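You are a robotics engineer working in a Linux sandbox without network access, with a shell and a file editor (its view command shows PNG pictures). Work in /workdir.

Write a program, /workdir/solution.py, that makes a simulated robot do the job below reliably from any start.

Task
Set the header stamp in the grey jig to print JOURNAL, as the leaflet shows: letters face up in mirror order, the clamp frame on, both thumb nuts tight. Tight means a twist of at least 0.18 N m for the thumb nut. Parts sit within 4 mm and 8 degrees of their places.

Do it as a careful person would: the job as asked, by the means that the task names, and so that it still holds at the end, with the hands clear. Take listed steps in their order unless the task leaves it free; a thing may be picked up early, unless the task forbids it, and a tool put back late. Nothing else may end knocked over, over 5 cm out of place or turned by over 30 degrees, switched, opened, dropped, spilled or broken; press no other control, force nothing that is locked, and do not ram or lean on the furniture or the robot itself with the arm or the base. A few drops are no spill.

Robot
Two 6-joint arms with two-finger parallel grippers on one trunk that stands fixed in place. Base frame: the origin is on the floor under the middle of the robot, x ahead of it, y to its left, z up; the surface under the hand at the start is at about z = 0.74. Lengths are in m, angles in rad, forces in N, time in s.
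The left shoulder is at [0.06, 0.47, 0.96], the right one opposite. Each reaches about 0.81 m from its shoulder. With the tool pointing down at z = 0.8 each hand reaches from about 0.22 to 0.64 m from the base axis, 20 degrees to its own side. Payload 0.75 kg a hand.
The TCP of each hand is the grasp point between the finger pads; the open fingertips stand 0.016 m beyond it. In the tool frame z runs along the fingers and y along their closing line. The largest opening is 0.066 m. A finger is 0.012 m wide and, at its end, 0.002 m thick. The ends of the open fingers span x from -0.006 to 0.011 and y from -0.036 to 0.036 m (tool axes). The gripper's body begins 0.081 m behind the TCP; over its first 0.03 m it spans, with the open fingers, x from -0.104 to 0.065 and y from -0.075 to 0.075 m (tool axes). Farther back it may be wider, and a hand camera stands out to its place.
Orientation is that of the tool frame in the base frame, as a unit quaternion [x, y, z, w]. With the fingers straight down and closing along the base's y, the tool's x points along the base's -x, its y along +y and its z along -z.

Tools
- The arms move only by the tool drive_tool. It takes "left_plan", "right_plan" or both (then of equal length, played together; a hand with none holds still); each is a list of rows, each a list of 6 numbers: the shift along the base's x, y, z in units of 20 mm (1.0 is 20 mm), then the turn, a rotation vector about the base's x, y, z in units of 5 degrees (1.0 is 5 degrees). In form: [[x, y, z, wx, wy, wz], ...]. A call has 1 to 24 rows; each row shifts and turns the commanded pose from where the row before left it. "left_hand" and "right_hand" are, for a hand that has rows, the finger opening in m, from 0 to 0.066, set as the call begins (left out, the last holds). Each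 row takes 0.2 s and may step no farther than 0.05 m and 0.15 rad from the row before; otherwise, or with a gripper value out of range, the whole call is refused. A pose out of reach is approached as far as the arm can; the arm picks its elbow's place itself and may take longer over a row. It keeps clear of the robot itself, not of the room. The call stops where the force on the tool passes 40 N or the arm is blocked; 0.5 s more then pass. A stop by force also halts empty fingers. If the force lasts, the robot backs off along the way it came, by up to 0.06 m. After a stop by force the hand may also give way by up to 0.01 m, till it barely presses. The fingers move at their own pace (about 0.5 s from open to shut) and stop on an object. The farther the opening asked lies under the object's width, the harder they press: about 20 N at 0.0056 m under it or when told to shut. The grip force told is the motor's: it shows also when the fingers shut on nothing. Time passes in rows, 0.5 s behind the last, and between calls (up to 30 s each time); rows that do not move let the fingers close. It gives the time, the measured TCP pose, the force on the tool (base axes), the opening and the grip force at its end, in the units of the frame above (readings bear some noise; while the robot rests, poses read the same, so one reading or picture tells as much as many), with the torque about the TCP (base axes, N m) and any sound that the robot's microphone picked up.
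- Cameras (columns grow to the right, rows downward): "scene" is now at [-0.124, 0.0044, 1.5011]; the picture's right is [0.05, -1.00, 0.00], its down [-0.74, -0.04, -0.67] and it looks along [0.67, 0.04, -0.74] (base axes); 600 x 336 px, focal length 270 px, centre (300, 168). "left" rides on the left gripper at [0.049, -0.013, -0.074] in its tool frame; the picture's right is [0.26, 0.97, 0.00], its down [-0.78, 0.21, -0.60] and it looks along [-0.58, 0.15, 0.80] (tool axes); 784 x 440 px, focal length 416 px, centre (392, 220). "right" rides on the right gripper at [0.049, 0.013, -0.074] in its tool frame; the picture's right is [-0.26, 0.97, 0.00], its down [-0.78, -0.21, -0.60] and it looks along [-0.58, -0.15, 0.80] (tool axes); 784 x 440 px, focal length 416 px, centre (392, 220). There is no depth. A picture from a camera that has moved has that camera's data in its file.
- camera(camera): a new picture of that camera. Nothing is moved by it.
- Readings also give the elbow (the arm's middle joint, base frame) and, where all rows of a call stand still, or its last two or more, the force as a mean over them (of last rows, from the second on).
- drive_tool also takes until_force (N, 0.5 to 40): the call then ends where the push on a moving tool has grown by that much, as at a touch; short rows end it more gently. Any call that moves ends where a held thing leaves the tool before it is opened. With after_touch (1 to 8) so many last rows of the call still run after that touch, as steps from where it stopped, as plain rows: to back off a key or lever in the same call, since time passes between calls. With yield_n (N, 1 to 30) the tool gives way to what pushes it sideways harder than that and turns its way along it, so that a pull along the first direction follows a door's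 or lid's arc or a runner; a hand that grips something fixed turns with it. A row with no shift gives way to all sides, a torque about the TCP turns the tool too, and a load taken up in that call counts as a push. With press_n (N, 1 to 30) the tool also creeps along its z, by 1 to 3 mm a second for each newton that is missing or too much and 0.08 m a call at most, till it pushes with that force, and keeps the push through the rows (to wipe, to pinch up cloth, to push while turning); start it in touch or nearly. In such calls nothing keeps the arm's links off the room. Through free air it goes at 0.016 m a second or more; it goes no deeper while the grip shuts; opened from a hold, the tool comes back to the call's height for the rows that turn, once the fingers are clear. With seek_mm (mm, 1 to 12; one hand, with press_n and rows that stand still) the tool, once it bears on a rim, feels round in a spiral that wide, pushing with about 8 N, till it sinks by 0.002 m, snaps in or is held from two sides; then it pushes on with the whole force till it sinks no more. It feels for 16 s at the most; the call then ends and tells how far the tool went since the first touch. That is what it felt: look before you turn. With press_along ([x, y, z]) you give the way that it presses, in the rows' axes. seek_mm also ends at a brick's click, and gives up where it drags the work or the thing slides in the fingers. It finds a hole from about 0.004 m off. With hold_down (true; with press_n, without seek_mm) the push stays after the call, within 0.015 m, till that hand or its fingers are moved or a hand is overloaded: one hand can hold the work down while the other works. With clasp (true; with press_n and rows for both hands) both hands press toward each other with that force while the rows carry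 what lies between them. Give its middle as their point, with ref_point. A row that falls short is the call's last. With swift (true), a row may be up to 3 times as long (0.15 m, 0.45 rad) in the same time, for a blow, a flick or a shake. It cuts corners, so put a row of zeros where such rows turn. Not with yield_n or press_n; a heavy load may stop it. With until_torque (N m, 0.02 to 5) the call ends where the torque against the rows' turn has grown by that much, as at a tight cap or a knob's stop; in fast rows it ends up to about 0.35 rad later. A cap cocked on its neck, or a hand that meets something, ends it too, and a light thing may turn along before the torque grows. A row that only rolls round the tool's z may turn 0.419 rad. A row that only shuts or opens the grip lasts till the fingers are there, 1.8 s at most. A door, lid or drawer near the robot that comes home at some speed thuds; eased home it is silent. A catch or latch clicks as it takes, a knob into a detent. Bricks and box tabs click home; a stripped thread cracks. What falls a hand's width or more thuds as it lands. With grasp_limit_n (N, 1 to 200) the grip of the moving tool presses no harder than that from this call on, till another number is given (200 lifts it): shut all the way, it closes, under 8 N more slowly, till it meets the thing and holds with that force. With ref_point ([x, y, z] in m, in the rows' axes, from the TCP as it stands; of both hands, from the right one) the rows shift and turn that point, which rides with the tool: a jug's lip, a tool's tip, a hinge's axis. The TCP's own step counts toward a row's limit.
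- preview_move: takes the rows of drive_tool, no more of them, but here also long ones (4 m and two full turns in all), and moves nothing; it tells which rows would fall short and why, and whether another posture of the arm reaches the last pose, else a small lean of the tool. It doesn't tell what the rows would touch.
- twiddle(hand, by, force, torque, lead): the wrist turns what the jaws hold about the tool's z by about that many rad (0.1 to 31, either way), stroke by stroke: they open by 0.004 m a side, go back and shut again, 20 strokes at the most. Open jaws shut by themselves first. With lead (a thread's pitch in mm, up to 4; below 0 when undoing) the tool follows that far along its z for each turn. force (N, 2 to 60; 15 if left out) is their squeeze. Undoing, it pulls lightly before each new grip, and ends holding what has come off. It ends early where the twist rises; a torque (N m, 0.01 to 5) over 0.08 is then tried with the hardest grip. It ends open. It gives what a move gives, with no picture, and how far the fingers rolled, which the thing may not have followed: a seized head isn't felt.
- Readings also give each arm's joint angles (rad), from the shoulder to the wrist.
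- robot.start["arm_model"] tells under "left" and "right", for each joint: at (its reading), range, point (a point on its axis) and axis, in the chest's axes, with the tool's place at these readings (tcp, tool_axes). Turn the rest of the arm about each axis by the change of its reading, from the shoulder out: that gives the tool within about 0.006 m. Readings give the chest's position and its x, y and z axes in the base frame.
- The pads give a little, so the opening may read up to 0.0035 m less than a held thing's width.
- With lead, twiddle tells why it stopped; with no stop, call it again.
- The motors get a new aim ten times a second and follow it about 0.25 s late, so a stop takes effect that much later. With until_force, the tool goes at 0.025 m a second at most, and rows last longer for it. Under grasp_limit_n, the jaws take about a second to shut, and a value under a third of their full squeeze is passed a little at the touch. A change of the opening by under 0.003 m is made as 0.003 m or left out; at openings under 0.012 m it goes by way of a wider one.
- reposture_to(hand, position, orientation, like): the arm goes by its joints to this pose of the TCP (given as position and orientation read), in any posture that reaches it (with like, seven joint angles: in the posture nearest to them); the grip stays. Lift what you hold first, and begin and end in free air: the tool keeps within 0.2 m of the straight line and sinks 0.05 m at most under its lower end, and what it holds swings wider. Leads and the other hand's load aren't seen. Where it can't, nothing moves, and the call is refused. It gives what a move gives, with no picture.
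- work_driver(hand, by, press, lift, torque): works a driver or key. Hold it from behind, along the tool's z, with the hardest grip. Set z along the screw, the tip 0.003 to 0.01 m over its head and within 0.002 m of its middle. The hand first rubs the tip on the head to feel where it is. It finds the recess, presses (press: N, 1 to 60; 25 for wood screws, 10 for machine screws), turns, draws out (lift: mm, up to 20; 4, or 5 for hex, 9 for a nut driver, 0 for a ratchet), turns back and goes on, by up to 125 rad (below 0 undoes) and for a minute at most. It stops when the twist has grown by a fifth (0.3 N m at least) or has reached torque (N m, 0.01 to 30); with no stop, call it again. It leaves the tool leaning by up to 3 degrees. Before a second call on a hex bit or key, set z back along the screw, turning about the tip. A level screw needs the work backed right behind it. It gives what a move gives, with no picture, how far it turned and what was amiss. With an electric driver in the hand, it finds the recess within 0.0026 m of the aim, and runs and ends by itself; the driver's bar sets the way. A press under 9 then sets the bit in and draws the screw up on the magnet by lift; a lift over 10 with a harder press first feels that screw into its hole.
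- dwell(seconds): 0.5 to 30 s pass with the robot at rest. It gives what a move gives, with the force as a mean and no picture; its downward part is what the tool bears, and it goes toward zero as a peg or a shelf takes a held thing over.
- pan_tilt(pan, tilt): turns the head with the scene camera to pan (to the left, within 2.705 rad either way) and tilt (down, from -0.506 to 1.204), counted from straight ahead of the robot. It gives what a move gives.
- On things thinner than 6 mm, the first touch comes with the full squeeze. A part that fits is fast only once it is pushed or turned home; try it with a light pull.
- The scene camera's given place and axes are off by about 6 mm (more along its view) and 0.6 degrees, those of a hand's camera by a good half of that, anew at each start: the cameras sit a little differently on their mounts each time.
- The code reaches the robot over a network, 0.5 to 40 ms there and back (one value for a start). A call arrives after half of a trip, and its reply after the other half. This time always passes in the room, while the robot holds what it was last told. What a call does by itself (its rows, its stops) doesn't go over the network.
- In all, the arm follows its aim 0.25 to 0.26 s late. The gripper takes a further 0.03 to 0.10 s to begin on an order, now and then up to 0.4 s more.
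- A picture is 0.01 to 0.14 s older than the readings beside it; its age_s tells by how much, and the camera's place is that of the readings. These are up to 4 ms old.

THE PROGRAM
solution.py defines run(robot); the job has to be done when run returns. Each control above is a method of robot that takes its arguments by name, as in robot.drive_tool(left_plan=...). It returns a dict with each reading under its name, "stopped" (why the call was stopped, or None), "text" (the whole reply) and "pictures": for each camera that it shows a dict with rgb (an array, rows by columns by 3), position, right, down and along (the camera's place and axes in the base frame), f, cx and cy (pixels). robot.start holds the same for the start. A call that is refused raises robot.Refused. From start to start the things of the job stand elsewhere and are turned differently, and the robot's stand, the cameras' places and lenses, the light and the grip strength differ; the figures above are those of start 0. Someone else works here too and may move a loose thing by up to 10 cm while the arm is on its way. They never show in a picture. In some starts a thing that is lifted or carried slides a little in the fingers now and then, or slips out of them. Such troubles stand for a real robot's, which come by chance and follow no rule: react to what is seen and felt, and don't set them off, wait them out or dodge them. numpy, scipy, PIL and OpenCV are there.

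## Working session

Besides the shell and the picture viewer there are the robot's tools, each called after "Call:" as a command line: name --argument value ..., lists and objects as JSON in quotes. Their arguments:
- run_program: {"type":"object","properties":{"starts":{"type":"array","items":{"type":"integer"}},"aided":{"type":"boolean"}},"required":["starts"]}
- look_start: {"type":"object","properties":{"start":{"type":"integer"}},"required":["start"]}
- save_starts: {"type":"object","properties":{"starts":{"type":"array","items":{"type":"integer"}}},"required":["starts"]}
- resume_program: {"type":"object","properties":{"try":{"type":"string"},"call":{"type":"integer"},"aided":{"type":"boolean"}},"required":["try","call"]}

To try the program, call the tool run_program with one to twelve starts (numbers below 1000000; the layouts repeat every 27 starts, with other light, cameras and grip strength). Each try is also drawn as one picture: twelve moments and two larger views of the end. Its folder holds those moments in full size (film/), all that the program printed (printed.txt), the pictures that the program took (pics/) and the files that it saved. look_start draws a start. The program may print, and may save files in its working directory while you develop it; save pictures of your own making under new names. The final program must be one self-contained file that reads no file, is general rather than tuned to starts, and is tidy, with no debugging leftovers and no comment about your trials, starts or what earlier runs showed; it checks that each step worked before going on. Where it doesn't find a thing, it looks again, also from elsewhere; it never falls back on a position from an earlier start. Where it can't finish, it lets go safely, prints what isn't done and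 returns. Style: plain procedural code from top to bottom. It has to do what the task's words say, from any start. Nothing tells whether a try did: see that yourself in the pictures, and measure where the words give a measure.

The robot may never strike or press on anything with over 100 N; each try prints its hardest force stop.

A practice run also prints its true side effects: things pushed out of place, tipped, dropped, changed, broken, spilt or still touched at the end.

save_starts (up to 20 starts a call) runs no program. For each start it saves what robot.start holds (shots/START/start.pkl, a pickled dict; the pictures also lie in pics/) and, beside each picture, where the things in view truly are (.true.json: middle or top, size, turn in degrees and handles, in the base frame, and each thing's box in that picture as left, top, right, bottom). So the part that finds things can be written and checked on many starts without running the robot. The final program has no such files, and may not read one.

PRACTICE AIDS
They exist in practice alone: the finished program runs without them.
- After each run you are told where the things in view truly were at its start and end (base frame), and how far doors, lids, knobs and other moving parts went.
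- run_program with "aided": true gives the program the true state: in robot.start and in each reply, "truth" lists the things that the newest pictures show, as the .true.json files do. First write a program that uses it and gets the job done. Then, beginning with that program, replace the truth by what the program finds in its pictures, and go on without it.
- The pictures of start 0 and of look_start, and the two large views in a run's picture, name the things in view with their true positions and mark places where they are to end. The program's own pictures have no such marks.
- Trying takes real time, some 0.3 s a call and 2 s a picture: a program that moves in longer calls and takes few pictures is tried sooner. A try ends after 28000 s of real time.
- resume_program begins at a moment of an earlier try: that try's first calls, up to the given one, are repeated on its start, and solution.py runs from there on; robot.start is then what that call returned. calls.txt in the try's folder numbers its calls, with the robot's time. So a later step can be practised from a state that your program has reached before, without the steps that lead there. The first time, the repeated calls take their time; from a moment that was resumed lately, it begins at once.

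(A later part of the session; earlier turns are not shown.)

```bash
cd /workdir && cat src/f_find.py
```

```text
# ---------------------------------------------------------------- looking and finding

GROUND = np.stack(np.meshgrid(*[CORNER[k] + COARSE * (np.arange(CELLS[k] // COARSE) + 0.5) for k in (0, 1)], [TABLE],
                              indexing="ij"), -1)[:, :, 0]
LYING = [(X, angle, 15) for angle in (0, 48, 70, 90, 110, 180)] + [(Y, angle, 15) for angle in (48, 75, 100)]
BACK = 660.0  # behind this line may stand the leaflet
SLIDES = np.arange(-9, 9.1, 1.5)
ON_FRAME = np.array([(x, y, 4) for x in (-15, 0, 15) for y in range(-100, 101, 10) if x or abs(y) > 60], float)
BESIDE_FRAME = np.array([(x, y, 4) for x in (-28, 0, 28) for y in range(-114, 115, 19) if x or not 50 < abs(y) < 110], float)
REST = Bag(solids=[box(28, 125, (-14, -10), BEECH)] + [box(28, (s * 66, s * 78), (-10, 0), BEECH) for s in SIDES], prints=())


def camera_pose(picture):
    axes = np.array([picture["right"], picture["down"], picture["along"]], float).T
    return pose(1000 * np.array(picture["position"]), Rotation.from_matrix(axes).as_matrix())


def grid_poses(xs, ys, z, yaws):
    spots = np.array([(x, y, z) for x in xs for y in ys], float)
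    poses = np.repeat([pose(R=turn(Z, yaw)) for yaw in yaws], len(spots), 0)
    poses[:, :3, 3] = np.tile(spots, (len(yaws), 1))
    return poses


def scan(view, shape, poses, count, away=()):
    """The few poses, well apart, at which a shape's colours match a distant view best."""
    middle = pose(poses[:, :3, 3].mean(0))
    points, colours = (a[:220] for a in painted(view, shape, middle, (), WOOD))
    worth = np.concatenate([likeness(view, view.colours[0], points, colours, poses[k:k + 2000]) for k in range(0, len(poses), 2000)])
    found = []
    for T in away:
        worth[(np.abs(carry(inv(T), poses[:, :3, 3])[:, :2]) < (48, 200)).all(1)] = -1
    for _ in range(count):
        found.append(poses[worth.argmax()])
        worth[norm(poses[:, :3, 3] - found[-1][:3, 3]) < 45] = -1
    return found


def overview(world):
    for arm in world.arms:
        park(world, arm)
    world.robot.pan_tilt(pan=0.0, tilt=0.9)
    picture = world.robot.camera(camera="scene")["pictures"]["scene"]
    return new_view(picture, camera_pose(picture))


def sight_stamp(world, arm, view):
    """Where the view shows enough of the stamp, learns from it where the arm truly stands."""
    others = standing(world)[1:] + ([] if arm.load is None else [(arm.load.shape, tool_of(arm) @ arm.grip)])
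    if len(seen_edges(view, STAMP, world.stamp.pose, others)[0]) < 110:
        return False
    J = stamp_steps(world, arm, arm.q)
    doubt = J @ world.doubt @ J.T + spread(0.6, 0.25)
    fit = locate(view, STAMP, world.stamp.pose, doubt, others, search=np.trace(doubt[:3, :3]) > 6)
    fit = fit_edges(view, STAMP, fit.pose, fit.pose, doubt + spread(1, 0.5), others, (2, 1.5, 1.5))
    if fit.score < 0.55:
        return False
    known = np.linalg.inv(np.linalg.inv(2 * fit.known + 1e-4 * np.eye(6)) + spread(0.2, 0.08))
    world.sights.append(Bag(arm=arm, q=arm.q, pose=inv(view.cam) @ fit.pose, known=known, misfit=0))
    calibrate(world)
    return True


def look(world, arm):
    view = new_view(world.robot.camera(camera=arm.name)["pictures"][arm.name], true_camera(arm, arm.q))
    view.free = finger_mask(view, tool_of(arm), arm.gap)
    view.sighted = sight_stamp(world, arm, view)
    view.cam = true_camera(arm, arm.q)
    view.free = finger_mask(view, tool_of(arm), arm.gap)
    return view


def make_way(world, arm):
    for other in world.arms:
        if other is not arm:
            park(world, other)


def look_at(world, arm, point, distance, yaw, lean=0):
    """Looks at a point between the open fingers, with the hand turned about as wished and within easy reach."""
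    wish = turn(Z, -SHOULDER_SIDE[arm.name] * yaw) @ turn(Y, lean) @ DOWN
    steps = np.radians([(a, b, c) for a in range(-40, 41, 8) for b in range(-40, 41, 8) for c in range(-90, 91, 15)])
    tools = np.tile(np.eye(4), (len(steps), 1, 1))
    tools[:, :3, :3] = Rotation.from_rotvec(steps * [1, 1, 0]).as_matrix() @ Rotation.from_rotvec(steps * Z).as_matrix() @ wish
    eye = arm.mount[:3, 3]
    tools[:, :3, 3] = point - tools[:, :3, :3] @ (eye + distance * (12 * Z - eye) / norm(12 * Z - eye))
    low = (tools[:, 2, :3] @ HAND_ENDS.T).min(1) + tools[:, 2, 3]
    tools[:, 2, 3] += np.maximum(0, CLEAR - low)
    costs = (strain(arm, tools) + (steps ** 2) @ [6, 6, 1.5] + np.maximum(0, CLEAR - low) / 15
             + np.maximum(0, np.abs(tools[:, 0, 3] - 420) - 160) / 5)
    if not np.isfinite(costs.min()):
        return None
    make_way(world, arm)
    travel(world, arm, tools[costs.argmin()], WIDE)
    return look(world, arm)


def nearer_arm(world, point):
    return min(world.arms, key=lambda arm: norm(point - arm.shoulder))


def find_stamp(world):
    """Finds the stamp in the head's view, and lets each hand learn its errors by looking at it from several sides."""
    scene = overview(world)
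    for guess in scan(scene, STAMP, grid_poses(range(360, 620, 5), range(-280, 280, 7), TABLE, (-8, 0, 8)), 3):
        world.stamp, world.sights = Bag(first=guess, pose=guess), []
        for arm in world.arms:
            arm.errors = np.zeros(15)
        calibrate(world)
        if all(learn_arm(world, arm) for arm in world.arms):
            return True
    return False


def learn_arm(world, arm):
    side, seen = SHOULDER_SIDE[arm.name], 0
    for n, (y, distance, yaw, lean) in enumerate(((0, 310, 45, 0), (20, 280, 0, 0), (20, 220, 90, 0), (70, 170, -90, 20), (30, 170, 90, -10),
                                                  (60, 180, 0, -10), (0, 250, 70, 10), (40, 220, -40, 10), (40, 200, 120, 0))):
        if seen >= 6 or n - seen > 3:
            break
        view = look_at(world, arm, carry(world.stamp.pose, (0, side * y, FLOOR)), distance, yaw, lean)
        seen += view is not None and view.sighted
    return seen >= 4


def evidence(fit):
    return (fit.score - 0.55) * fit.count


def refind(world, view, part, doubt, search=False):
    """Measures a part anew near its known pose. False where the view doesn't show it there."""
    guesses = [part.pose] + [part.pose @ pose(13 * Z, DOWN)] * (part.shape is NUT)
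    if part.shape is FRAME and not search:
        guesses = [part.pose @ pose(slide * Y) for slide in SLIDES]
    for wide in ([True] if search else [False, True]):
        fit = max((locate(view, part.shape, T, doubt * (4 if wide and not search else 1), standing(world, part),
                          None if part.name in WORD else WOOD, wide) for T in guesses), key=evidence)
        by_edges = fit.score > 0.65 and (part.fallen or part.shape is NUT)  # a nut's glint spoils its colours
        if fit.count >= 30 and (by_edges or not part.fallen and fit.score > 0.5 and fit.alike > 0.5):
            part.pose = fit.pose
            part.fallen = part.fallen or lean_of(fit.pose) > 60
            return True
    return False


def blobs(view, mask, z, areas):
    """The middles, at height z, of the patches of a mask whose areas (mm²) lie within bounds."""
    count, _, stats, middles = cv2.connectedComponentsWithStats((mask & view.free).astype(np.uint8))
    places = on_level(view, middles[1:], z)
    depth = carry(inv(view.cam), places)[:, 2]
    area = stats[1:, cv2.CC_STAT_AREA] * (depth / view.f) ** 2
    return places[(area > areas[0]) & (area < areas[1]) & (depth < 480) & (places[:, 0] < 770) & (np.abs(places[:, 1]) < 560)]


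def face_colours(letter):
    """Points on a letter's face and round it, with their colours."""
    points = np.array([(x, y, 33) for x in np.arange(-11, 11.1, 1.1) for y in np.arange(-11, 11.1, 1.1)])
    ink = cv2.blur(LETTERS[letter].prints[0][1].astype(np.float32), (5, 5))
    red = sample(ink, (points[:, None, :2] + 10) * INK)
    plate = (np.abs(points[:, :2]) < (9.75, WIDTH[letter] / 2 - 0.2)).all(1)[:, None]
    return points, np.where(plate, red * RED + (1 - red) * WHITE[0], (120, 125, 120))


def read_letter(view, place):
    """The likeliest letters, with their poses, for a red patch."""
    guesses, near = [], np.arange(-3, 3.1, 1.5)
    poses = grid_poses(place[0] + near, place[1] + near, place[2] - 33, range(-180, 180, 12))
    for letter in WORD:
        worth = likeness(view, view.colours[0], *face_colours(letter), poses) + 0.02 * poses[:, 0, 0]
        for _ in range(2 if letter == "O" else 1):
            best = worth.argmax()
            guesses.append((worth[best], letter, poses[best]))
            worth[np.abs(poses[:, :2, 0] @ poses[best, :2, 0]) > 0.6] = -1
    return sorted(guesses, key=lambda guess: -guess[0])[:2]


def explained(view, place, parts, z):
    """Whether the patch at a place belongs to one of these parts, whose middles lie z over their undersides."""
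    return any(norm(on_level(view, project(view, carry(p.pose, z * Z)), place[2]) - place) < 9 for p in parts if p.pose is not None)


def notice_letters(world, view, red):
    loose = np.diag(np.r_[2.5, 2.5, 2.5, 0.01, 0.01, 0.1] ** 2)
    for place in blobs(view, red, TABLE + 35, (30, 240)):
        if explained(view, place, [world.parts[letter] for letter in WORD if not world.parts[letter].fallen], 33):
            continue
        fits = [(locate(view, LETTERS[letter], T, loose, standing(world, world.parts[letter]), None, False), letter)
                for worth, letter, T in read_letter(view, place) if worth > 0.5]
        fits = [(fit, letter) for fit, letter in fits if fit.count >= 50 and fit.alike > 0.6 and fit.score + fit.alike > 1.36]
        if fits:
            fit, letter = max(fits, key=lambda entry: entry[0].score + 2 * entry[0].alike)
            part = world.parts[letter]
            if not part.done:
                before = part.pose if part.pose is not None else part.last
                backwards = letter in "NO" and before is not None and fit.pose[:2, 0] @ before[:2, 0] < 0
                part.pose, part.shape, part.fallen = fit.pose @ pose(R=turn(Z, 180 * backwards)), LETTERS[letter], False


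def notice_nuts(world, view, yellow):
    nuts, loose = [part for part in world.parts.values() if part.shape is NUT], np.diag(np.r_[3, 3, 1, 0.01, 0.01, 0.01] ** 2)
    for place in blobs(view, yellow, TABLE + 10, (200, 900)):
        missing = [nut for nut in nuts if nut.pose is None]
        if not missing or explained(view, place, nuts, 10) or (np.abs(carry(inv(world.stamp.pose), place)[:2]) < (40, 125)).all():
            continue
        fits = [locate(view, NUT, T, loose, standing(world)) for T in (pose(place - 10 * Z), pose(place + 3 * Z, DOWN))]
        fit = max(fits, key=evidence)
        if fit.count >= 70 and fit.score > (0.5 if missing[0].last is None else 0.6) and fit.alike > (0.4 if fit.score > 0.72 else 0.6):
            missing[0].pose, missing[0].fallen = fit.pose, lean_of(fit.pose) > 10


def edge_maps(view):
    """For eight directions, how clearly the picture shows an edge across that direction near each pixel."""
    gx, gy = (cv2.Sobel(view.tone, -1, *order, scale=0.125) for order in ((1, 0), (0, 1)))
    slopes = [norm(gx * np.cos(a) + gy * np.sin(a)) for a in np.arange(8) * np.pi / 8]
    clear = [np.maximum(0, slopes[k] - 2 * slopes[k - 4]) * view.free for k in range(8)]
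    return np.array([cv2.dilate((c / (c + 1.5 * view.grain)).astype(np.float32), np.ones((5, 5), np.uint8)) for c in clear])


def slid_onto_edges(view, edges, shape, T, stride):
    """A pose slid across the picture to where the shape's edges are met best, and how well they are met."""
    whole = Bag(**{**vars(view), "free": np.ones_like(view.free)})
    pixels, normals, _ = edge_steps(view, T, *(a[::2] for a in seen_edges(whole, shape, T)))
    if len(pixels) < 20:
        return 0.0, T
    shifts = np.round(np.mgrid[-0.5:0.5:17j, -0.5:0.5:17j].reshape(2, -1).T * stride)
    u, v = np.clip(np.round(pixels + shifts[:, None]).astype(int), 0, np.array(view.free.shape[::-1]) - 1).T
    worth = edges[np.round(np.arctan2(normals[:, 1], normals[:, 0]) * 8 / np.pi).astype(int)[:, None] % 8, v, u].mean(0)
    return worth.max(), moved(T, view.cam[:3, :2] @ shifts[worth.argmax()] * carry(inv(view.cam), T[:3, 3])[2] / view.f)


def amid_table(view, place):
    """Whether the view shows mostly bare table round a place. The leaflet's pictures of the parts have none round them."""
    pixels = project(view, np.c_[place[:2] + 30 * ROUND, np.full(len(ROUND), TABLE)])
    return np.mean(in_view(view, pixels) & (norm((sample(view.colours[0], pixels) - view.wood)[:, 1:]) < 0.15)) > 0.55


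def fallen_guesses(world, view, shape, mark, ways, colour, heights):
    """Poses, best first, that put a shape's marked point near an unexplained patch of its colour and its edges on edges."""
    turns = [turn(Z, yaw) @ turn(axis, angle) for axis, angle, step in ways for yaw in range(0, 360 if angle % 180 else 180, step)]
    eye, edges, pixels = view.cam[:3, 3], edge_maps(view), np.argwhere(colour & view.free)[:, ::-1]
    for other, T in standing(world)[1:]:
        pixels = pixels[~np.isfinite(cast(grown(other), T, eye, rays(view, pixels))[0])]
    stride, patches = 18 * view.f / (eye[2] - TABLE), []
    while len(pixels) >= 10:
        near = norm(pixels - pixels[norm(pixels - view.centre).argmin()]) < 1.2 * stride
        pixel, pixels, guesses = pixels[near].mean(0), pixels[~near], []
        for level in (2, 18, 34, 48) if near.sum() >= 10 else ():
            below = on_level(view, pixel, TABLE + level + 12)
            if norm(below - eye) < 370 and (level < heights[tuple(cells(below))] + 6 if below[0] < BACK else level < 6 and amid_table(view, below)):
                for R in turns:
                    place = on_level(view, pixel, TABLE + level + ((mark - shape.points) @ R[2]).max())
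                    guesses.append(slid_onto_edges(view, edges, shape, pose(place - R @ mark, R), stride))
        patches += sorted(guesses, key=lambda guess: -guess[0])[:10]
    return [T for _, T in sorted(patches, key=lambda guess: -guess[0])[:60]]


def share_in_colour(view, shape, T, others):
    """How much of a shape's picture has about the hue that it should have; none where a letter's wood would be too dark."""
    points, colours = painted(view, shape, T, others, None)
    if len(points) < 40:
        return 0.0
    seen = sample(view.colours[0], project(view, carry(T, points))) - view.wood
    right = norm((seen - channels(colours) + channels(WOOD))[:, 1:]) < 0.3
    return float(right.mean()) if shape is NUT or np.mean(right & (seen[:, 0] > -0.09)) > 0.2 else 0.0


def inside(points, things):
    return any(((low < local) & (local < high)).all(1).any()
               for shape, T in things for local in [carry(inv(T), points)] for low, high, _, _ in shape.solids)


def notice_fallen(world, view, part, colour):
    """Looks for a part that may lie in any way and on anything."""
    if part.shape is NUT:
        shape, mark, ways = NUT, 7 * Z, [(X, 0, 360), (X, 180, 360), (X, 90, 20), (X, 28, 60), (X, 152, 60)]
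    else:
        shape, mark, ways = BLANKS[part.name], 32 * Z, LYING
    others, heights, fits = standing(world), height_maps(world, part)[3], []
    for T in fallen_guesses(world, view, shape, mark, ways, colour, heights):
        along = np.r_[T[:3, 3] - view.cam[:3, 3], 0, 0, 0]
        doubt = spread(3, 9) + 36 * np.outer(along, along) / (along @ along)
        fit = fit_edges(view, shape, T, T, doubt, others, (5, 5, 4, 3, 3, 2.5, 2, 1.5, 1.5))
        points = carry(fit.pose, shape.points)
        middle, foot = points.mean(0), points[:, 2].min() - TABLE
        if (fit.count < 60 or fit.score < 0.68 + 0.05 * sum(norm(place - middle) < 20 for place in world.mirages)
                or not -6 < foot < heights[tuple(cells(middle))] + 10 or inside((points + middle) / 2, others[shape is NUT:])):
            continue
        edge_on = shape is NUT and abs(fit.pose[:3, 2] @ along[:3]) < 0.12 * norm(along)
        least = 0.4 if shape is NUT else 0.7 if lean_of(fit.pose) > 45 else 0.48
        if (not edge_on or amid_table(view, middle)) and share_in_colour(view, shape, fit.pose, others) > least:
            fits.append(fit)
    if fits:
        part.pose, part.shape, part.unread = max(fits, key=evidence).pose, shape, part.name in ("N", "O")
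        part.fallen = shape is not NUT or lean_of(part.pose) > 9
        if not part.fallen:
            part.pose = pose(part.pose[:3, 3])


def letter_signs(view, redder, yellower, thorough):
    """Red, or a thin white line with some red beside it, which is all that a lying letter may show of its face.

    One that stands on its face shows only wooden corners."""
    white = cv2.morphologyEx(cv2.GaussianBlur(np.log(view.rgb[..., 2] + 14), (0, 0), 0.7), cv2.MORPH_TOPHAT, np.ones((7, 7), np.uint8))
    signs = (redder > 0.25) | (white > 0.14) & (cv2.dilate(redder, np.ones((11, 11), np.uint8)) > 0.08)
    if thorough:
        edges = edge_maps(view)
        signs |= (np.minimum(edges[:4], edges[4:]).max(0) > 0.25) & (np.abs(redder) < 0.2) & (np.abs(yellower) < 0.2)
    return signs


def table_colour(world, view):
    pixels = np.argwhere(view.free & (view.colours[0][..., 2] > 0.15))[::23, ::-1]
    pixels = pixels[~np.isfinite(cast(STAMP, world.stamp.pose, view.cam[:3, 3], rays(view, pixels))[0])]
    return np.median(view.colours[0][pixels[:, 1], pixels[:, 0]], 0) if len(pixels) > 800 else channels(WOOD)


def notice(world, view, thorough=False):
    """Takes note of letters and nuts that the view shows at new places."""
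    view.wood = table_colour(world, view)
    _, redder, yellower = np.moveaxis(view.colours[0] - view.wood, -1, 0)
    notice_letters(world, view, redder > 0.38)
    notice_nuts(world, view, yellower > 0.28)
    for part in world.parts.values():
        if part.pose is None and part.last is not None and part.shape is not FRAME:
            notice_fallen(world, view, part, yellower > 0.28 if part.shape is NUT else letter_signs(view, redder, yellower, thorough))


def chart(world, view, reach):
    """Marks the bare table that a view shows within reach of its camera. Gives where it shows the table at all."""
    pixels = project(view, GROUND)
    shown = in_view(view, pixels) & (norm(GROUND - view.cam[:3, 3]) < reach)
    rgb = sample(cv2.blur(view.rgb, (3, 3)), pixels)
    world.bare |= shown & (rgb[..., 0] > 1.22 * rgb[..., 2] + 4)
    return shown


def survey(world):
    """The head's view, set right by the stamp, and how much the table's places stand out in it."""
    scene = overview(world)
    fit = locate(scene, STAMP, world.stamp.pose, spread(8, 0.05), standing(world)[1:])
    scene.cam = moved(scene.cam, between(fit.pose, world.stamp.pose)[:3])
    chart(world, scene, 1200)
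    plain = channels(cv2.medianBlur(scene.rgb.astype(np.uint8), 13))
    contrast = np.clip(norm(cv2.GaussianBlur(channels(scene.rgb) - plain, (0, 0), 0.8)) * 12 - 1, 0, 1)
    return scene, sample(cv2.dilate(contrast, np.ones((3, 3), np.uint8)), project(scene, GROUND + 10 * Z))


def search(world, parts, views, thorough=False):
    """Looks closely at what stands out on the table, first near where the parts last were, till they are found."""
    scene, weight = survey(world)
    for shape, T in standing(world) + world.rests:
        weight[(np.abs(carry(inv(T), GROUND)[..., :2]) < np.abs(shape.solids[0][1][:2]).clip(15) + 15).all(-1)] *= 0.1
    weight = (weight + 0.01) * ((np.abs(GROUND[..., 0] - 470) < 240) & (np.abs(GROUND[..., 1] - world.stamp.pose[1, 3]) < 400))
    for part in parts:
        if part.pose is None and part.last is not None:
            weight *= 0.2 + np.exp(-(norm(GROUND - part.last[:3, 3]) / 120) ** 2)
    side = 0
    for n in range(views):
        if all(part.pose is not None for part in parts):
            break
        blurred = cv2.GaussianBlur(weight, (0, 0), 30 / COARSE) * np.where(side * GROUND[..., 1] > 0, 4, 1)
        point = GROUND.reshape(-1, 3)[blurred.argmax()]
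        arm = nearer_arm(world, point)
        view, side = look_at(world, arm, point, 260, next(world.yaws), 12), SHOULDER_SIDE[arm.name]
        weight[norm(GROUND - point) < 45] *= 0.4
        if view is not None:
            notice(world, view, thorough or n >= 8)
            weight[cv2.erode(chart(world, view, 400).astype(np.uint8), np.ones((11, 11), np.uint8)) > 0] *= 0.05
    return all(part.pose is not None for part in parts)


def find_frame(world):
    """Finds a frame that lies level, where the head's view suggests it."""
    frame, level = world.parts["frame"], np.diag(np.r_[12, 12, 7, 0.02, 0.02, 0.08] ** 2)
    poses = grid_poses(range(260, 700, 7), world.stamp.pose[1, 3] + np.arange(-260, 261, 10), TABLE + 8, range(-90, 90, 7))
    for guess in scan(survey(world)[0], FRAME, poses, 3, [world.stamp.pose]):
        for yaw in (20, 60):
            view = look_at(world, nearer_arm(world, guess[:3, 3]), guess[:3, 3], 270, yaw, 5)
            frame.pose, frame.fallen = guess, False
            if view is not None and refind(world, view, frame, level, True):
                if not world.rests and frame.pose[2, 3] > TABLE + 8:
                    world.rests.append((REST, frame.pose))
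                return True
            frame.pose = None
    return False


def frame_signs(world, view):
    """1 where a view has the frame's colour, -1 where it has another, 0 where the grey jig or a finger hides the answer."""
    lighter, redder, yellower = np.moveaxis(view.colours[0] - table_colour(world, view), -1, 0)
    dark, jig = (np.hypot(redder + 0.18, yellower + 0.36) < 0.18) & (lighter < 0.02), np.zeros(view.free.shape, np.uint8)
    colour = cast(STAMP, world.stamp.pose, view.cam[:3, 3], rays(view, np.argwhere(view.free)[:, ::-1]))[1]
    jig[view.free] = colour[:, 2] > colour[:, 0]
    unknown = dark & (cv2.dilate(jig, np.ones((5, 5), np.uint8)) > 0) | ~view.free
    return np.pad(np.where(unknown, 0, 2.0 * dark - 1)[1:-1, 1:-1], 1).astype(np.float32)


def frame_by_signs(world, views):
    """The pose at which the frame best covers its colour in all these views, searched from coarse to fine."""
    rng, y = np.random.default_rng(len(world.sights)), world.stamp.pose[1, 3]
    low, high = np.array([[270, y - 300, TABLE, -1.6, -0.6, -3], [680, y + 300, TABLE + 70, 1.6, 0.6, 3]])
    tries = rng.uniform(low, high, (30000, 6)) * [1, 1, 1, 0.4, 0.6, 1]
    for size in np.geomspace(10, 0.7, 14):
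        turns = Rotation.from_euler("yxz", tries[:, 3:]).as_matrix()
        on, beside = (points @ turns.transpose(0, 2, 1) + tries[:, None, :3] for points in (ON_FRAME, BESIDE_FRAME))
        foot = on[..., 2].min(1) - TABLE
        on_stamp = (np.abs(carry(inv(world.stamp.pose), on)[..., :2]) < (25, 110)).all(-1).any(-1)
        worth = -np.abs(foot - 4) / 400 - np.maximum(0, -foot) / 20 - ~on_stamp * np.maximum(0, foot - 18) / 30
        for view in views:
            signs = cv2.GaussianBlur(view.signs, (0, 0), 0.3 + 0.6 * size * view.f / (view.cam[2, 3] - TABLE))
            worth += sample(signs, project(view, on)).mean(1) - 0.5 * np.maximum(0, sample(signs, project(view, beside))).mean(1)
        found, best = pose(tries[worth.argmax(), :3], turns[worth.argmax()]), tries[np.argsort(-worth)[:int(20 + 30 * size)]]
        tries = np.clip(rng.choice(best, 5000) + size * rng.standard_normal((5000, 6)) * [1, 1, 1, 0.04, 0.012, 0.012], low, high)
    return found


def find_fallen_frame(world):
    """Finds a frame that may lie in any way and on anything. Its edges have to fit in two views."""
    frame, views, others = world.parts["frame"], [survey(world)[0]], standing(world)
    views[0].signs = frame_signs(world, views[0])
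    guess = frame_by_signs(world, views)
    for yaw in (20, 80, -20, 110, 50):
        view = look_at(world, nearer_arm(world, guess[:3, 3]), guess[:3, 3], 290, yaw, 5)
        if view is None:
            continue
        view.signs, views = frame_signs(world, view), views + [view]
        guess = frame_by_signs(world, views)
        starts = [guess @ pose((0, slide, 4), turn(Y, angle)) @ pose(-4 * Z) for angle in range(-90, 90, 10) for slide in (-4, 0, 4)]
        fit = max((fit_edges(view, FRAME, T, T, spread(4, 5), others, (6, 5, 5, 4, 3, 2.5, 2, 1.5, 1.5)) for T in starts), key=evidence)
        checks = [fit_edges(earlier, FRAME, fit.pose, fit.pose, spread(1.5, 0.7), others) for earlier in views[1:-1]]
        if evidence(fit) > 20 and any(evidence(check) > 12 for check in checks):
            frame.pose, frame.fallen = fit.pose if fit.pose[2, 2] > 0 else fit.pose @ pose(8 * Z, DOWN), False
            return True
    return False


def read_label(world, part):
    """N and O look the same either way round. The label on the block's side tells which way they stand."""
    arm, seen = nearer_arm(world, part.pose[:3, 3]), (yaw_of(part.pose) + 90) % 180 - 90
    view = look_at(world, arm, carry(part.pose, 20 * Z), 150, -SHOULDER_SIDE[arm.name] * seen, -12)
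    if view is not None and refind(world, view, part, RESTING):
        side = np.sign(carry(inv(part.pose), view.cam[:3, 3])[0])
        points = [(10 * side, y, z) for y in np.arange(-4.5, 4.6, 0.5) for z in np.arange(13, 25, 0.5)]
        light = sample(view.rgb, project(view, carry(part.pose, points)))[:, 0]
        labelled = np.percentile(light, 8) < 0.55 * np.percentile(light, 80)
        part.pose, part.unread = part.pose @ pose(R=turn(Z, 180 * (labelled == (side > 0)))), False
```

```bash
cd /workdir && cat src/c_vision.py; cat dev/hooks.py
```

```text
# ---------------------------------------------------------------- fitting shapes to pictures

def project(view, points):
    c = carry(inv(view.cam), points)
    return view.f * c[..., :2] / np.maximum(c[..., 2:], 1.0) + view.centre


def rays(view, pixels):
    pixels = np.asarray(pixels, float)
    return np.concatenate([(pixels - view.centre) / view.f, np.ones(pixels.shape[:-1] + (1,))], -1) @ view.cam[:3, :3].T


def on_level(view, pixels, z):
    d = rays(view, pixels)
    return view.cam[:3, 3] + d * ((z - view.cam[2, 3]) / np.minimum(d[..., 2], -1e-3))[..., None]


def sample(image, pixels):
    pixels = pixels.astype(np.float32)
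    flat = pixels.reshape(len(pixels), -1, 2)
    out = cv2.remap(image, flat, None, cv2.INTER_LINEAR, borderMode=cv2.BORDER_REPLICATE)
    return out.reshape(pixels.shape[:-1] + image.shape[2:])


def in_view(view, pixels):
    u, v = np.round(pixels).astype(int).reshape(-1, 2).T
    h, w = view.free.shape
    ok = (u >= 2) & (u < w - 2) & (v >= 2) & (v < h - 2)
    ok[ok] = view.free[v[ok], u[ok]]
    return ok.reshape(pixels.shape[:-1])


def cast(shape, T, eye, directions):
    """Where rays from the eye first meet a shape (inf where they miss), and its colour there."""
    o = carry(inv(T), eye)
    d = directions @ T[:3, :3]
    d = np.where(np.abs(d) < 1e-9, 1e-9, d)
    depth, colour = np.full(len(d), np.inf), np.zeros((len(d), 3))
    for low, high, radius, (top, side) in shape.solids:
        a, b = (low - o) / d, (high - o) / d
        near, far = np.minimum(a, b), np.maximum(a, b)
        if radius:
            e = o[:2] - (low + high)[:2] / 2
            aa, bb = (d[:, :2] ** 2).sum(1), d[:, :2] @ e
            square = bb ** 2 - aa * (e @ e - radius ** 2)
            root = np.sqrt(np.abs(square)) * np.sign(square)
            near[:, :2], far[:, :2] = ((-bb - root) / aa)[:, None], ((-bb + root) / aa)[:, None]
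        enter = near.max(1)
        hit = (enter < far.min(1)) & (enter > 0) & (enter < depth)
        depth[hit] = enter[hit]
        colour[hit] = np.where((near[hit, 2] >= enter[hit])[:, None], top, side)
    for z, ink, paint in shape.prints:
        reach = (z - o[2]) / d[:, 2]
        cell = np.round((o[:2] + d[:, :2] * np.clip(reach, -1e4, 1e4)[:, None]) * INK + len(ink) / 2).astype(int)
        hit = (reach > 0) & (reach < depth) & ((cell >= 0) & (cell < len(ink))).all(1)
        hit[hit] = ink[cell[hit, 1], cell[hit, 0]] > 0
        depth[hit], colour[hit] = reach[hit], paint
    return depth, colour


def seen_edges(view, shape, T, others=()):
    """The points on a shape's edges that the view can show, with their tangents, in the shape's axes."""
    eye = view.cam[:3, 3]
    shown = ((carry(inv(T), eye) - shape.points) * shape.facing).sum(1) >= 0
    points, tangents = [shape.points[shown]], [shape.tangents[shown]]
    for low, high, radius, _ in shape.solids:
        if radius:
            middle = (low + high) / 2
            e = (carry(inv(T), eye) - middle)[:2]
            for side in (-1, 1):
                a = np.arctan2(e[1], e[0]) + side * np.arccos(min(1.0, radius / (norm(e) + 1e-9)))
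                z = np.arange(low[2] + 1, high[2] - 0.9, 1.5)
                points.append(np.outer(z, Z) + [middle[0] + radius * np.cos(a), middle[1] + radius * np.sin(a), 0])
                tangents.append(np.tile(Z, (len(z), 1)))
    points, tangents = np.vstack(points), np.vstack(tangents)
    world = carry(T, points)
    ok = in_view(view, project(view, world)) & (carry(inv(view.cam), world)[:, 2] > 25)
    points, tangents, d = points[ok], tangents[ok], world[ok] - eye
    ok = np.ones(len(d), bool)
    for other, place in [(shape, T), *others]:
        ok &= cast(other, place, eye, d)[0] > 1 - 0.6 / norm(d)
    return points[ok], tangents[ok]


def edge_steps(view, T, points, tangents):
    """Pixels and normals of edge points, and how a step of the pose moves each along its normal."""
    world = carry(T, points)
    pixels = project(view, world)
    along = project(view, world + 0.2 * tangents @ T[:3, :3].T) - pixels
    along /= norm(along)[:, None] + 1e-9
    normals = np.c_[-along[:, 1], along[:, 0]]
    c = carry(inv(view.cam), world)
    slope = np.c_[normals, -(normals * c[:, :2]).sum(1) / c[:, 2]] * view.f / c[:, 2:] @ view.cam[:3, :3].T
    return pixels, normals, np.c_[slope, np.cross(world - T[:3, 3], slope)]


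def nearest_edges(view, pixels, normals, reach):
    """For each point the offset to the likeliest picture edge along its normal, and that edge's weight."""
    offsets = np.arange(-np.ceil(reach) - 1, np.ceil(reach) + 1.1, 0.5)
    line = pixels[:, None] + offsets[None, :, None] * normals[:, None]
    across = np.c_[-normals[:, 1], normals[:, 0]][:, None]
    profile = sum(sample(view.tone, line + k * across) for k in (-1.5, 0, 1.5)) / 3
    rise = norm(profile[:, 2:] - profile[:, :-2])
    offsets, inner = offsets[2:-2], rise[:, 1:-1]
    peak = (inner >= rise[:, :-2]) & (inner > rise[:, 2:]) & in_view(view, line[:, 2:-2])
    worth = peak * inner / (inner + 8 * view.grain) * np.exp(-0.5 * (offsets / (0.7 * reach)) ** 2)
    k, n = worth.argmax(1), np.arange(len(pixels))
    a, b, c = rise[n, k], rise[n, k + 1], rise[n, k + 2]
    found = offsets[k] + 0.25 * np.clip((a - c) / np.minimum(a - 2 * b + c, -1e-6), -1, 1)
    return found, np.where(worth[n, k] > 0, b ** 2 / (b ** 2 + (2.5 * view.grain) ** 2), 0)


def fit_edges(view, shape, T, guess, doubt, others=(), reaches=(5, 4, 3, 2.5, 2, 1.5, 1.5)):
    """Refines pose T so that the shape's edges lie on the picture's. guess and doubt are its prior."""
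    prior = np.linalg.inv(doubt)
    fit = Bag(pose=T, score=0.0, count=0, known=np.zeros((6, 6)))
    for n, reach in enumerate(reaches):
        if n % 3 == 0:
            points, tangents = seen_edges(view, shape, fit.pose, others)
            if len(points) < 12:
                return Bag(pose=T, score=0.0, count=0, known=np.zeros((6, 6)))
        pixels, normals, J = edge_steps(view, fit.pose, points, tangents)
        offset, strength = nearest_edges(view, pixels, normals, reach)
        step = np.zeros(6)
        for _ in range(4):
            rest = offset - J @ step
            w = strength / (1 + (rest / (0.4 * reach)) ** 2) ** 2 / (1 + reach ** 2 / 2)
            fit.known = J.T * w @ J
            step = np.linalg.solve(fit.known + prior, J.T @ (w * offset) - prior @ between(guess, fit.pose))
        fit.pose = moved(fit.pose, step)
        fit.score, fit.count = float(np.mean(strength * np.exp(-0.5 * (rest / 0.8) ** 2))), len(points)
    return fit


def painted(view, shape, T, others, ground):
    """Points spread over a shape's picture and a border round it, with the colours expected there."""
    outline = project(view, carry(T, shape.points))
    low, high = outline.min(0), outline.max(0)
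    border = 0.12 * (high - low).min() + 3
    low, high = np.maximum(low - border, 0), np.minimum(high + border, view.free.shape[::-1])
    if (high - low).min() < 6:
        return np.zeros((0, 3)), np.zeros((0, 3))
    pixels = low + np.random.default_rng(0).random((2500, 2)) * (high - low)
    pixels = pixels[in_view(view, pixels)]
    eye, d = view.cam[:3, 3], rays(view, pixels)
    depth, colour = cast(shape, T, eye, d)
    on = np.isfinite(depth)
    if on.sum() < 20:
        return np.zeros((0, 3)), np.zeros((0, 3))
    apart, nearest = cKDTree(pixels[on]).query(pixels)
    depth, colour[~on] = depth[on][nearest], ground if ground is not None else 0
    keep = on | ((apart < border) & (ground is not None))
    behind = np.full(len(d), np.inf)
    for other, place in others:
        reach, paint = cast(other, place, eye, d)
        keep &= ~on | (reach > depth)
        colour[~on & (reach < behind)] = paint[~on & (reach < behind)]
        behind = np.minimum(behind, reach)
    return carry(inv(T), eye + d * depth[:, None])[keep][:450], colour[keep][:450]


def channels(rgb):
    """Lightness, redness and yellowness on a logarithmic scale."""
    mix = np.array([[0.15, 1, 0.3], [0.25, -1, 0.7], [0.05, 0, -1]], np.float32)
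    return np.log(np.asarray(rgb, np.float32) + 14) @ mix


def likeness(view, image, points, colours, poses):
    """How well the picture shows these colours at these points, for each pose (1 at best)."""
    pixels = project(view, np.einsum("hij,nj->hni", poses[:, :3, :3], points) + poses[:, None, :3, 3])
    w = in_view(view, pixels)[..., None].astype(np.float32)
    seen, wanted, n = sample(image, pixels), channels(colours)[None], w.sum(1, keepdims=True) + 1e-3
    seen, wanted = w * (seen - (w * seen).sum(1, keepdims=True) / n), w * (wanted - (w * wanted).sum(1, keepdims=True) / n)
    size = np.sqrt((seen ** 2).sum((1, 2)) * (wanted ** 2).sum((1, 2))) + 1e-3
    return (seen * wanted).sum((1, 2)) / size * np.sqrt(w.mean((1, 2)))


def match_colours(view, shape, guess, doubt, others, ground):
    """Searches round the guess for the pose at which the shape's colours match the picture best."""
    rng = np.random.default_rng(1)
    prior, middle, width = np.linalg.inv(doubt), np.zeros(6), 1.5 * doubt
    for n, (count, blur) in enumerate(((900, 2), (350, 2), (250, 1), (200, 1), (200, 0), (200, 0))):
        if n % 2 == 0:
            points, colours = painted(view, shape, moved(guess, middle), others, ground)
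            if len(points) < 40:
                return guess
        steps = middle + rng.standard_normal((count, 6)) @ np.linalg.cholesky(width).T
        poses = np.tile(guess, (count, 1, 1))
        poses[:, :3, 3] += steps[:, :3]
        poses[:, :3, :3] = Rotation.from_rotvec(steps[:, 3:]).as_matrix() @ guess[:3, :3]
        worth = likeness(view, view.colours[blur], points, colours, poses) - 0.002 * (steps @ prior * steps).sum(1)
        best = steps[np.argsort(-worth)[:20]]
        weights = np.linspace(1, 0.2, 20) ** 2
        middle, width = np.average(best, 0, weights), 1.2 * np.cov(best.T, aweights=weights) + 0.03 * width
    return moved(guess, middle)


def locate(view, shape, guess, doubt, others=(), ground=WOOD, search=True):
    """The pose of a shape in a view, with how well its edges (score) and colours (alike) agree."""
    starts = [guess] + ([match_colours(view, shape, guess, doubt, others, ground)] if search else [])
    fits = [fit_edges(view, shape, T, guess, doubt, others) for T in starts]
    for fit in fits:
        points, colours = painted(view, shape, fit.pose, others, ground)
        fit.alike = float(likeness(view, view.colours[0], points, colours, fit.pose[None])[0]) if len(points) >= 40 else 0.0
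    return max(fits, key=lambda fit: fit.score + fit.alike)


def finger_mask(view, tool, gap):
    """True where the fingers leave the view free."""
    hidden = np.zeros(view.rgb.shape[:2], np.uint8)
    for side in (-1, 1):
        for part in FINGER_PARTS:
            corners = project(view, carry(tool, (part + [0, gap / 2, 0]) * [1, side, 1]))
            cv2.fillConvexPoly(hidden, cv2.convexHull(np.round(np.clip(corners, -4000, 4000)).astype(np.int32)), 1)
    return cv2.dilate(hidden, np.ones((7, 7), np.uint8)) == 0


def new_view(picture, cam):
    rgb = np.asarray(picture["rgb"], np.float32)
    view = Bag(rgb=rgb, cam=cam, f=picture["f"], centre=np.array([picture["cx"], picture["cy"]]) - 0.5)
    view.tone = cv2.GaussianBlur(np.sqrt(rgb + 8), (0, 0), 0.7)
    view.grain = max(0.035, float(np.median(norm(np.diff(view.tone[::3], axis=1)))))
    view.colours = [cv2.GaussianBlur(channels(rgb), (0, 0), blur) for blur in (1.0, 2.0, 4.0)]
    view.free = np.ones(rgb.shape[:2], bool)
    return view


# ======== dev hooks
import pickle, time, traceback, base64
DEV = Bag(log=open('log.txt', 'w'), calls=0, t=0, truth=[], n=0, world=None, views=[], t0=time.time())
np.set_printoptions(precision=2, suppress=True, linewidth=200)
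def say(*a): print(f'[{DEV.calls} {DEV.t:.0f}s]', *a, file=DEV.log, flush=True)
def fmt(s): return ' '.join(f'{v:.1f}' for v in np.r_[s[:3], np.degrees(s[3:])])
def pp(T): return 'None' if T is None else fmt(between(np.eye(4), T))
class Proxy:
    def __init__(s, r): s.r = r; s.start = r.start; s.Refused = r.Refused
    def __getattr__(s, k):
        def f(**kw):
            r = getattr(s.r, k)(**kw); DEV.calls += 1; DEV.t = r.get('t', DEV.t); DEV.last = r
            if r.get('truth'): DEV.truth = r['truth']
            extra = [l for l in r['text'].split('\n') if not l.startswith(('t:', 'left_', 'right_', 'chest', 'head', 'left joints', 'right joints', 'stops so far')) and l.strip()]
            if k != 'camera' and (extra or r['stopped']): say('   !', k, r['stopped'], ' | '.join(extra)[:420])
            return r
        return f
def true_miss(T, shape):
    name, z = ('thumb nut', 6.5) if shape is NUT else ('clamp frame', 4) if shape is FRAME else ('header stamp block', 0) if shape is STAMP else ('letter block', 16.5)
    c = carry(T, z * Z); L = [t for t in DEV.truth if t['name'] == name]
    if not L: return ''
    t = min(L, key=lambda t: norm(np.array(t['centre']) * 1000 - c))
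    return f"| truth-est {np.round(np.array(t['centre']) * 1000 - c, 1)} yaw {(t['yaw'] + 90 - yaw_of(T) + 90) % 180 - 90:.1f} tilt {t.get('tilt')}"
def snap(view, items, tag, sc=1):
    im = cv2.resize(np.ascontiguousarray(view.rgb[:, :, ::-1]).astype(np.uint8), None, fx=sc, fy=sc, interpolation=cv2.INTER_CUBIC)
    for k, (sh, T) in enumerate(items):
        P, _ = seen_edges(view, sh, T, [i for j, i in enumerate(items) if j != k])
        for u in (project(view, carry(T, P)) + .5) * sc - .5: cv2.circle(im, tuple(int(x) for x in np.round(u * 16)), 9, [(0, 255, 0), (255, 255, 0), (0, 255, 255)][k % 3], -1, cv2.LINE_AA, 4)
    cv2.putText(im, f'{DEV.calls} {tag}', (3, 14), 0, .5, (0, 255, 255), 1); cv2.imwrite(f'd{DEV.calls:03d}_{tag}.jpg', im)
def wrap(name, after=None, before=None):
    if name not in globals(): return
    f = globals()[name]
    def g(*a, **k):
        if before: before(*a, **k)
        r = f(*a, **k)
        if after: after(r, *a, **k)
        return r
    globals()[name] = g
DEV.fits = []
def _loc(r, *a, **k): DEV.fit = r; DEV.fits = DEV.fits[-60:] + [r]
wrap('locate', _loc); wrap('fit_edges', _loc)
def fs(): return f'score {DEV.fit.score:.2f} alike {getattr(DEV.fit, "alike", 0):.2f} n {DEV.fit.count}'
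def _bs(w, arm, v): DEV.fit = None; DEV.sp = w.stamp.pose
def _ss(r, w, arm, v):
    if DEV.fit: say('  stamp', arm.name, r, fs(), 'seen-model', fmt(between(DEV.sp, DEV.fit.pose)), 'rest', fmt(between(w.stamp.pose, true_camera(arm, arm.q) @ w.sights[-1].pose)) if r else '')
wrap('sight_stamp', _ss, _bs)
def _lk(v, w, arm): DEV.views.append(Bag(call=DEV.calls, rgb=v.rgb.astype(np.uint8), cam=v.cam, f=v.f, centre=v.centre, tool=tool_of(arm), gap=arm.gap, arm=arm.name, truth=DEV.truth))
wrap('look', _lk)
def _br(w, v, p, *a, **k): DEV.was = p.pose
def _rf(r, w, v, p, *a, **k):
    if r: DEV.fit = next(f for f in DEV.fits if f.pose is p.pose)
    say('  refind', p.name, r, fs(), 'moved', fmt(between(DEV.was, DEV.fit.pose)), true_miss(DEV.fit.pose, p.shape)); snap(v, [(p.shape, DEV.fit.pose)] + standing(w, p), 'refind')
wrap('refind', _rf, _br)
def _bg(w, arm, v): DEV.was = tool_of(arm) @ arm.grip; DEV.fits = []
def _mg(r, w, arm, v):
    DEV.fit = min(DEV.fits, key=lambda f: norm(between(f.pose, tool_of(arm) @ arm.grip))) if r else max(DEV.fits, key=lambda f: f.score)
    say('  grip', r, fs(), 'moved', fmt(between(DEV.was, DEV.fit.pose)), f'gap {arm.gap:.1f}', true_miss(DEV.fit.pose, arm.load.shape)); snap(v, [(arm.load.shape, DEV.fit.pose)] + standing(w), 'grip')
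wrap('measure_grip', _mg, _bg)
def _bn(w, v, *a): DEV.known = {n: p.pose for n, p in w.parts.items()}
def _nt(r, w, v, *a):
    for n, p in w.parts.items():
        if p.pose is not DEV.known[n]: say('  noticed', n, 'FALLEN' * bool(p.fallen), pp(p.pose), f'lean {lean_of(p.pose):.0f}', true_miss(p.pose, p.shape)); p.last is not None and snap(v, [(p.shape, p.pose)], 'notice')
wrap('notice', _nt, _bn)
def _pl(r, w, x, *a): say(' plan', x.name, 'NONE' if not np.isfinite(r.cost) else f'{r.arm.name} cost {r.cost:.1f} final {r.final} w {r.width} tool in part {np.round(inv(r.grip)[:3, 3], 1)} z {np.round(inv(r.grip)[:3, 2], 2)} x {np.round(inv(r.grip)[:3, 0], 1)} to {pp(r.place)} lean {lean_of(r.place):.0f}')
wrap('plan_pick', _pl); wrap('plan_place', _pl)
wrap('learn_miss', lambda r, arm, T, g: g < .89 and say('      miss', fmt(between(T, tool_of(arm))), f'elbow {arm.q[2] - BENT:.2f}'))
wrap('line_up', lambda r, w, arm, grip, goal, *a, **k: say('   line_up', r, fmt(between(goal, tool_of(arm) @ grip)), f'z {goal[2, 3] - TABLE:.1f}'))
wrap('sink', lambda r, w, arm, grip, goal: say('   sink', fmt(between(goal, tool_of(arm) @ grip)), 'in stamp', pp(inv(w.stamp.pose) @ tool_of(arm) @ grip)))
wrap('travel', lambda r, w, arm, T, *a, **k: say('    travel', arm.name, r, np.round(T[:3, 3]), 'miss', fmt(between(T, tool_of(arm))), f'gap {arm.gap:.1f}'))
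wrap('set_fingers', lambda r, w, arm, g: say('   fingers', g, f'-> {arm.gap:.1f} force', DEV.last[arm.name + '_grasp_force']))
wrap('seated', lambda r, w, p: say(' SEATED', p.name, r, fmt(between(goal_of(w, p), p.pose)), 'in stamp', pp(inv(w.stamp.pose) @ p.pose)))
wrap('roll', lambda r, w, arm, a, **k: a > 0 and say(f'   roll {a:.2f}', r, f'q5 {arm.q[5]:.2f} twist {arm.twist:.2f} gap {arm.gap:.1f} pads', np.round(carry(inv(w.stamp.pose) @ tool_of(arm), PAD * Z), 1)))
wrap('swing', lambda r, w, arm, T, sh: say('   swing', len(sh), np.round(sh[-1 if len(sh) < 5 else 0], 1), 'in stamp', pp(inv(w.stamp.pose) @ tool_of(arm) @ arm.grip)))
wrap('row_stands', lambda r, w: say('ROW', r)); wrap('read_label', lambda r, w, p: say(' LABEL', p.name, p.unread, pp(p.pose)))
wrap('twist_tight', lambda r, *a: say(f' TWIST {r:.2f}'))
wrap('tighten', lambda r, w, p: say('TIGHT', p.name, r, p.pose is not None and (pp(inv(w.stamp.pose) @ p.pose), true_miss(p.pose, NUT)), [t['yaw'] for t in DEV.truth if t['name'] == 'thumb nut']), lambda w, p: _fp(w, p))
wrap('bend_elbow', lambda r, w, a: say('   BEND', a.name, a.q))
wrap('scan', lambda r, v, sh, *a: say(' scan', [pp(T) for T in r]))
wrap('frame_by_signs', lambda r, w, vs: say('  by signs', pp(r), true_miss(r, FRAME)))
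wrap('find_fallen_frame', lambda r, w: say(' FALLEN FRAME', r, r and (pp(w.parts['frame'].pose), lean_of(w.parts['frame'].pose), true_miss(w.parts['frame'].pose, FRAME))))
wrap('find_stamp', lambda r, w: say('STAMP', r, pp(w.stamp.pose), [a.errors * np.r_[[1e3] * 6, [1] * 6, [1e3] * 3] for a in w.arms]))
def _state(w):
    return dict(stamp=w.stamp, sights=w.sights, arms=w.arms, doubt=w.doubt, bare=np.packbits(w.bare), rests=[T for _, T in w.rests],
                parts={n: {k: v for k, v in vars(p).items() if k not in ('shape', 'tools', 'widths', 'efforts', 'turns', 'fuss')} for n, p in w.parts.items()})
def _fp(w, p):
    say('PART', p.name, f'real {time.time() - DEV.t0:.0f}s cpu {time.process_time():.0f}s'); DEV.world = w
    if all(a.load is None for a in w.arms): pickle.dump(_state(w), open(f'state_{DEV.calls}.pkl', 'wb'))
wrap('bring_nearer', None, _fp)
def restore(robot, blob):
    s = pickle.loads(base64.b64decode(blob)); w = Bag(robot=robot, parts=new_parts(), stamp=s['stamp'], sights=s['sights'], arms=s['arms'], doubt=s['doubt'], rests=[(REST, T) for T in s['rests']], mirages=[], yaws=cycle((20, 60, -20, 90, 40)), frame_aims=cycle(FRAME_AIMS))
    w.bare = np.unpackbits(s['bare'])[:GROUND[..., 0].size].reshape(GROUND.shape[:2]) > 0
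    take_readings(w, robot.start)
    for a in w.arms: a.miss = getattr(a, 'miss', np.zeros(6))
    for n, d in s['parts'].items():
        vars(w.parts[n]).update(d)
        if n in WORD and w.parts[n].fallen: w.parts[n].shape = BLANKS[n]
    return w
_run = run
def run(robot):
    try:
        if 'STATE' in globals():
            DEV.calls = CALL; w = restore(Proxy(robot), STATE)
            experiment(w)
        else: _run(Proxy(robot))
    except Exception:
        say(traceback.format_exc()); print(traceback.format_exc()[-600:])
    say('END', f'real {time.time() - DEV.t0:.0f}s cpu {time.process_time():.0f}s')
    pickle.dump(DEV.views, open('views.pkl', 'wb'))
```

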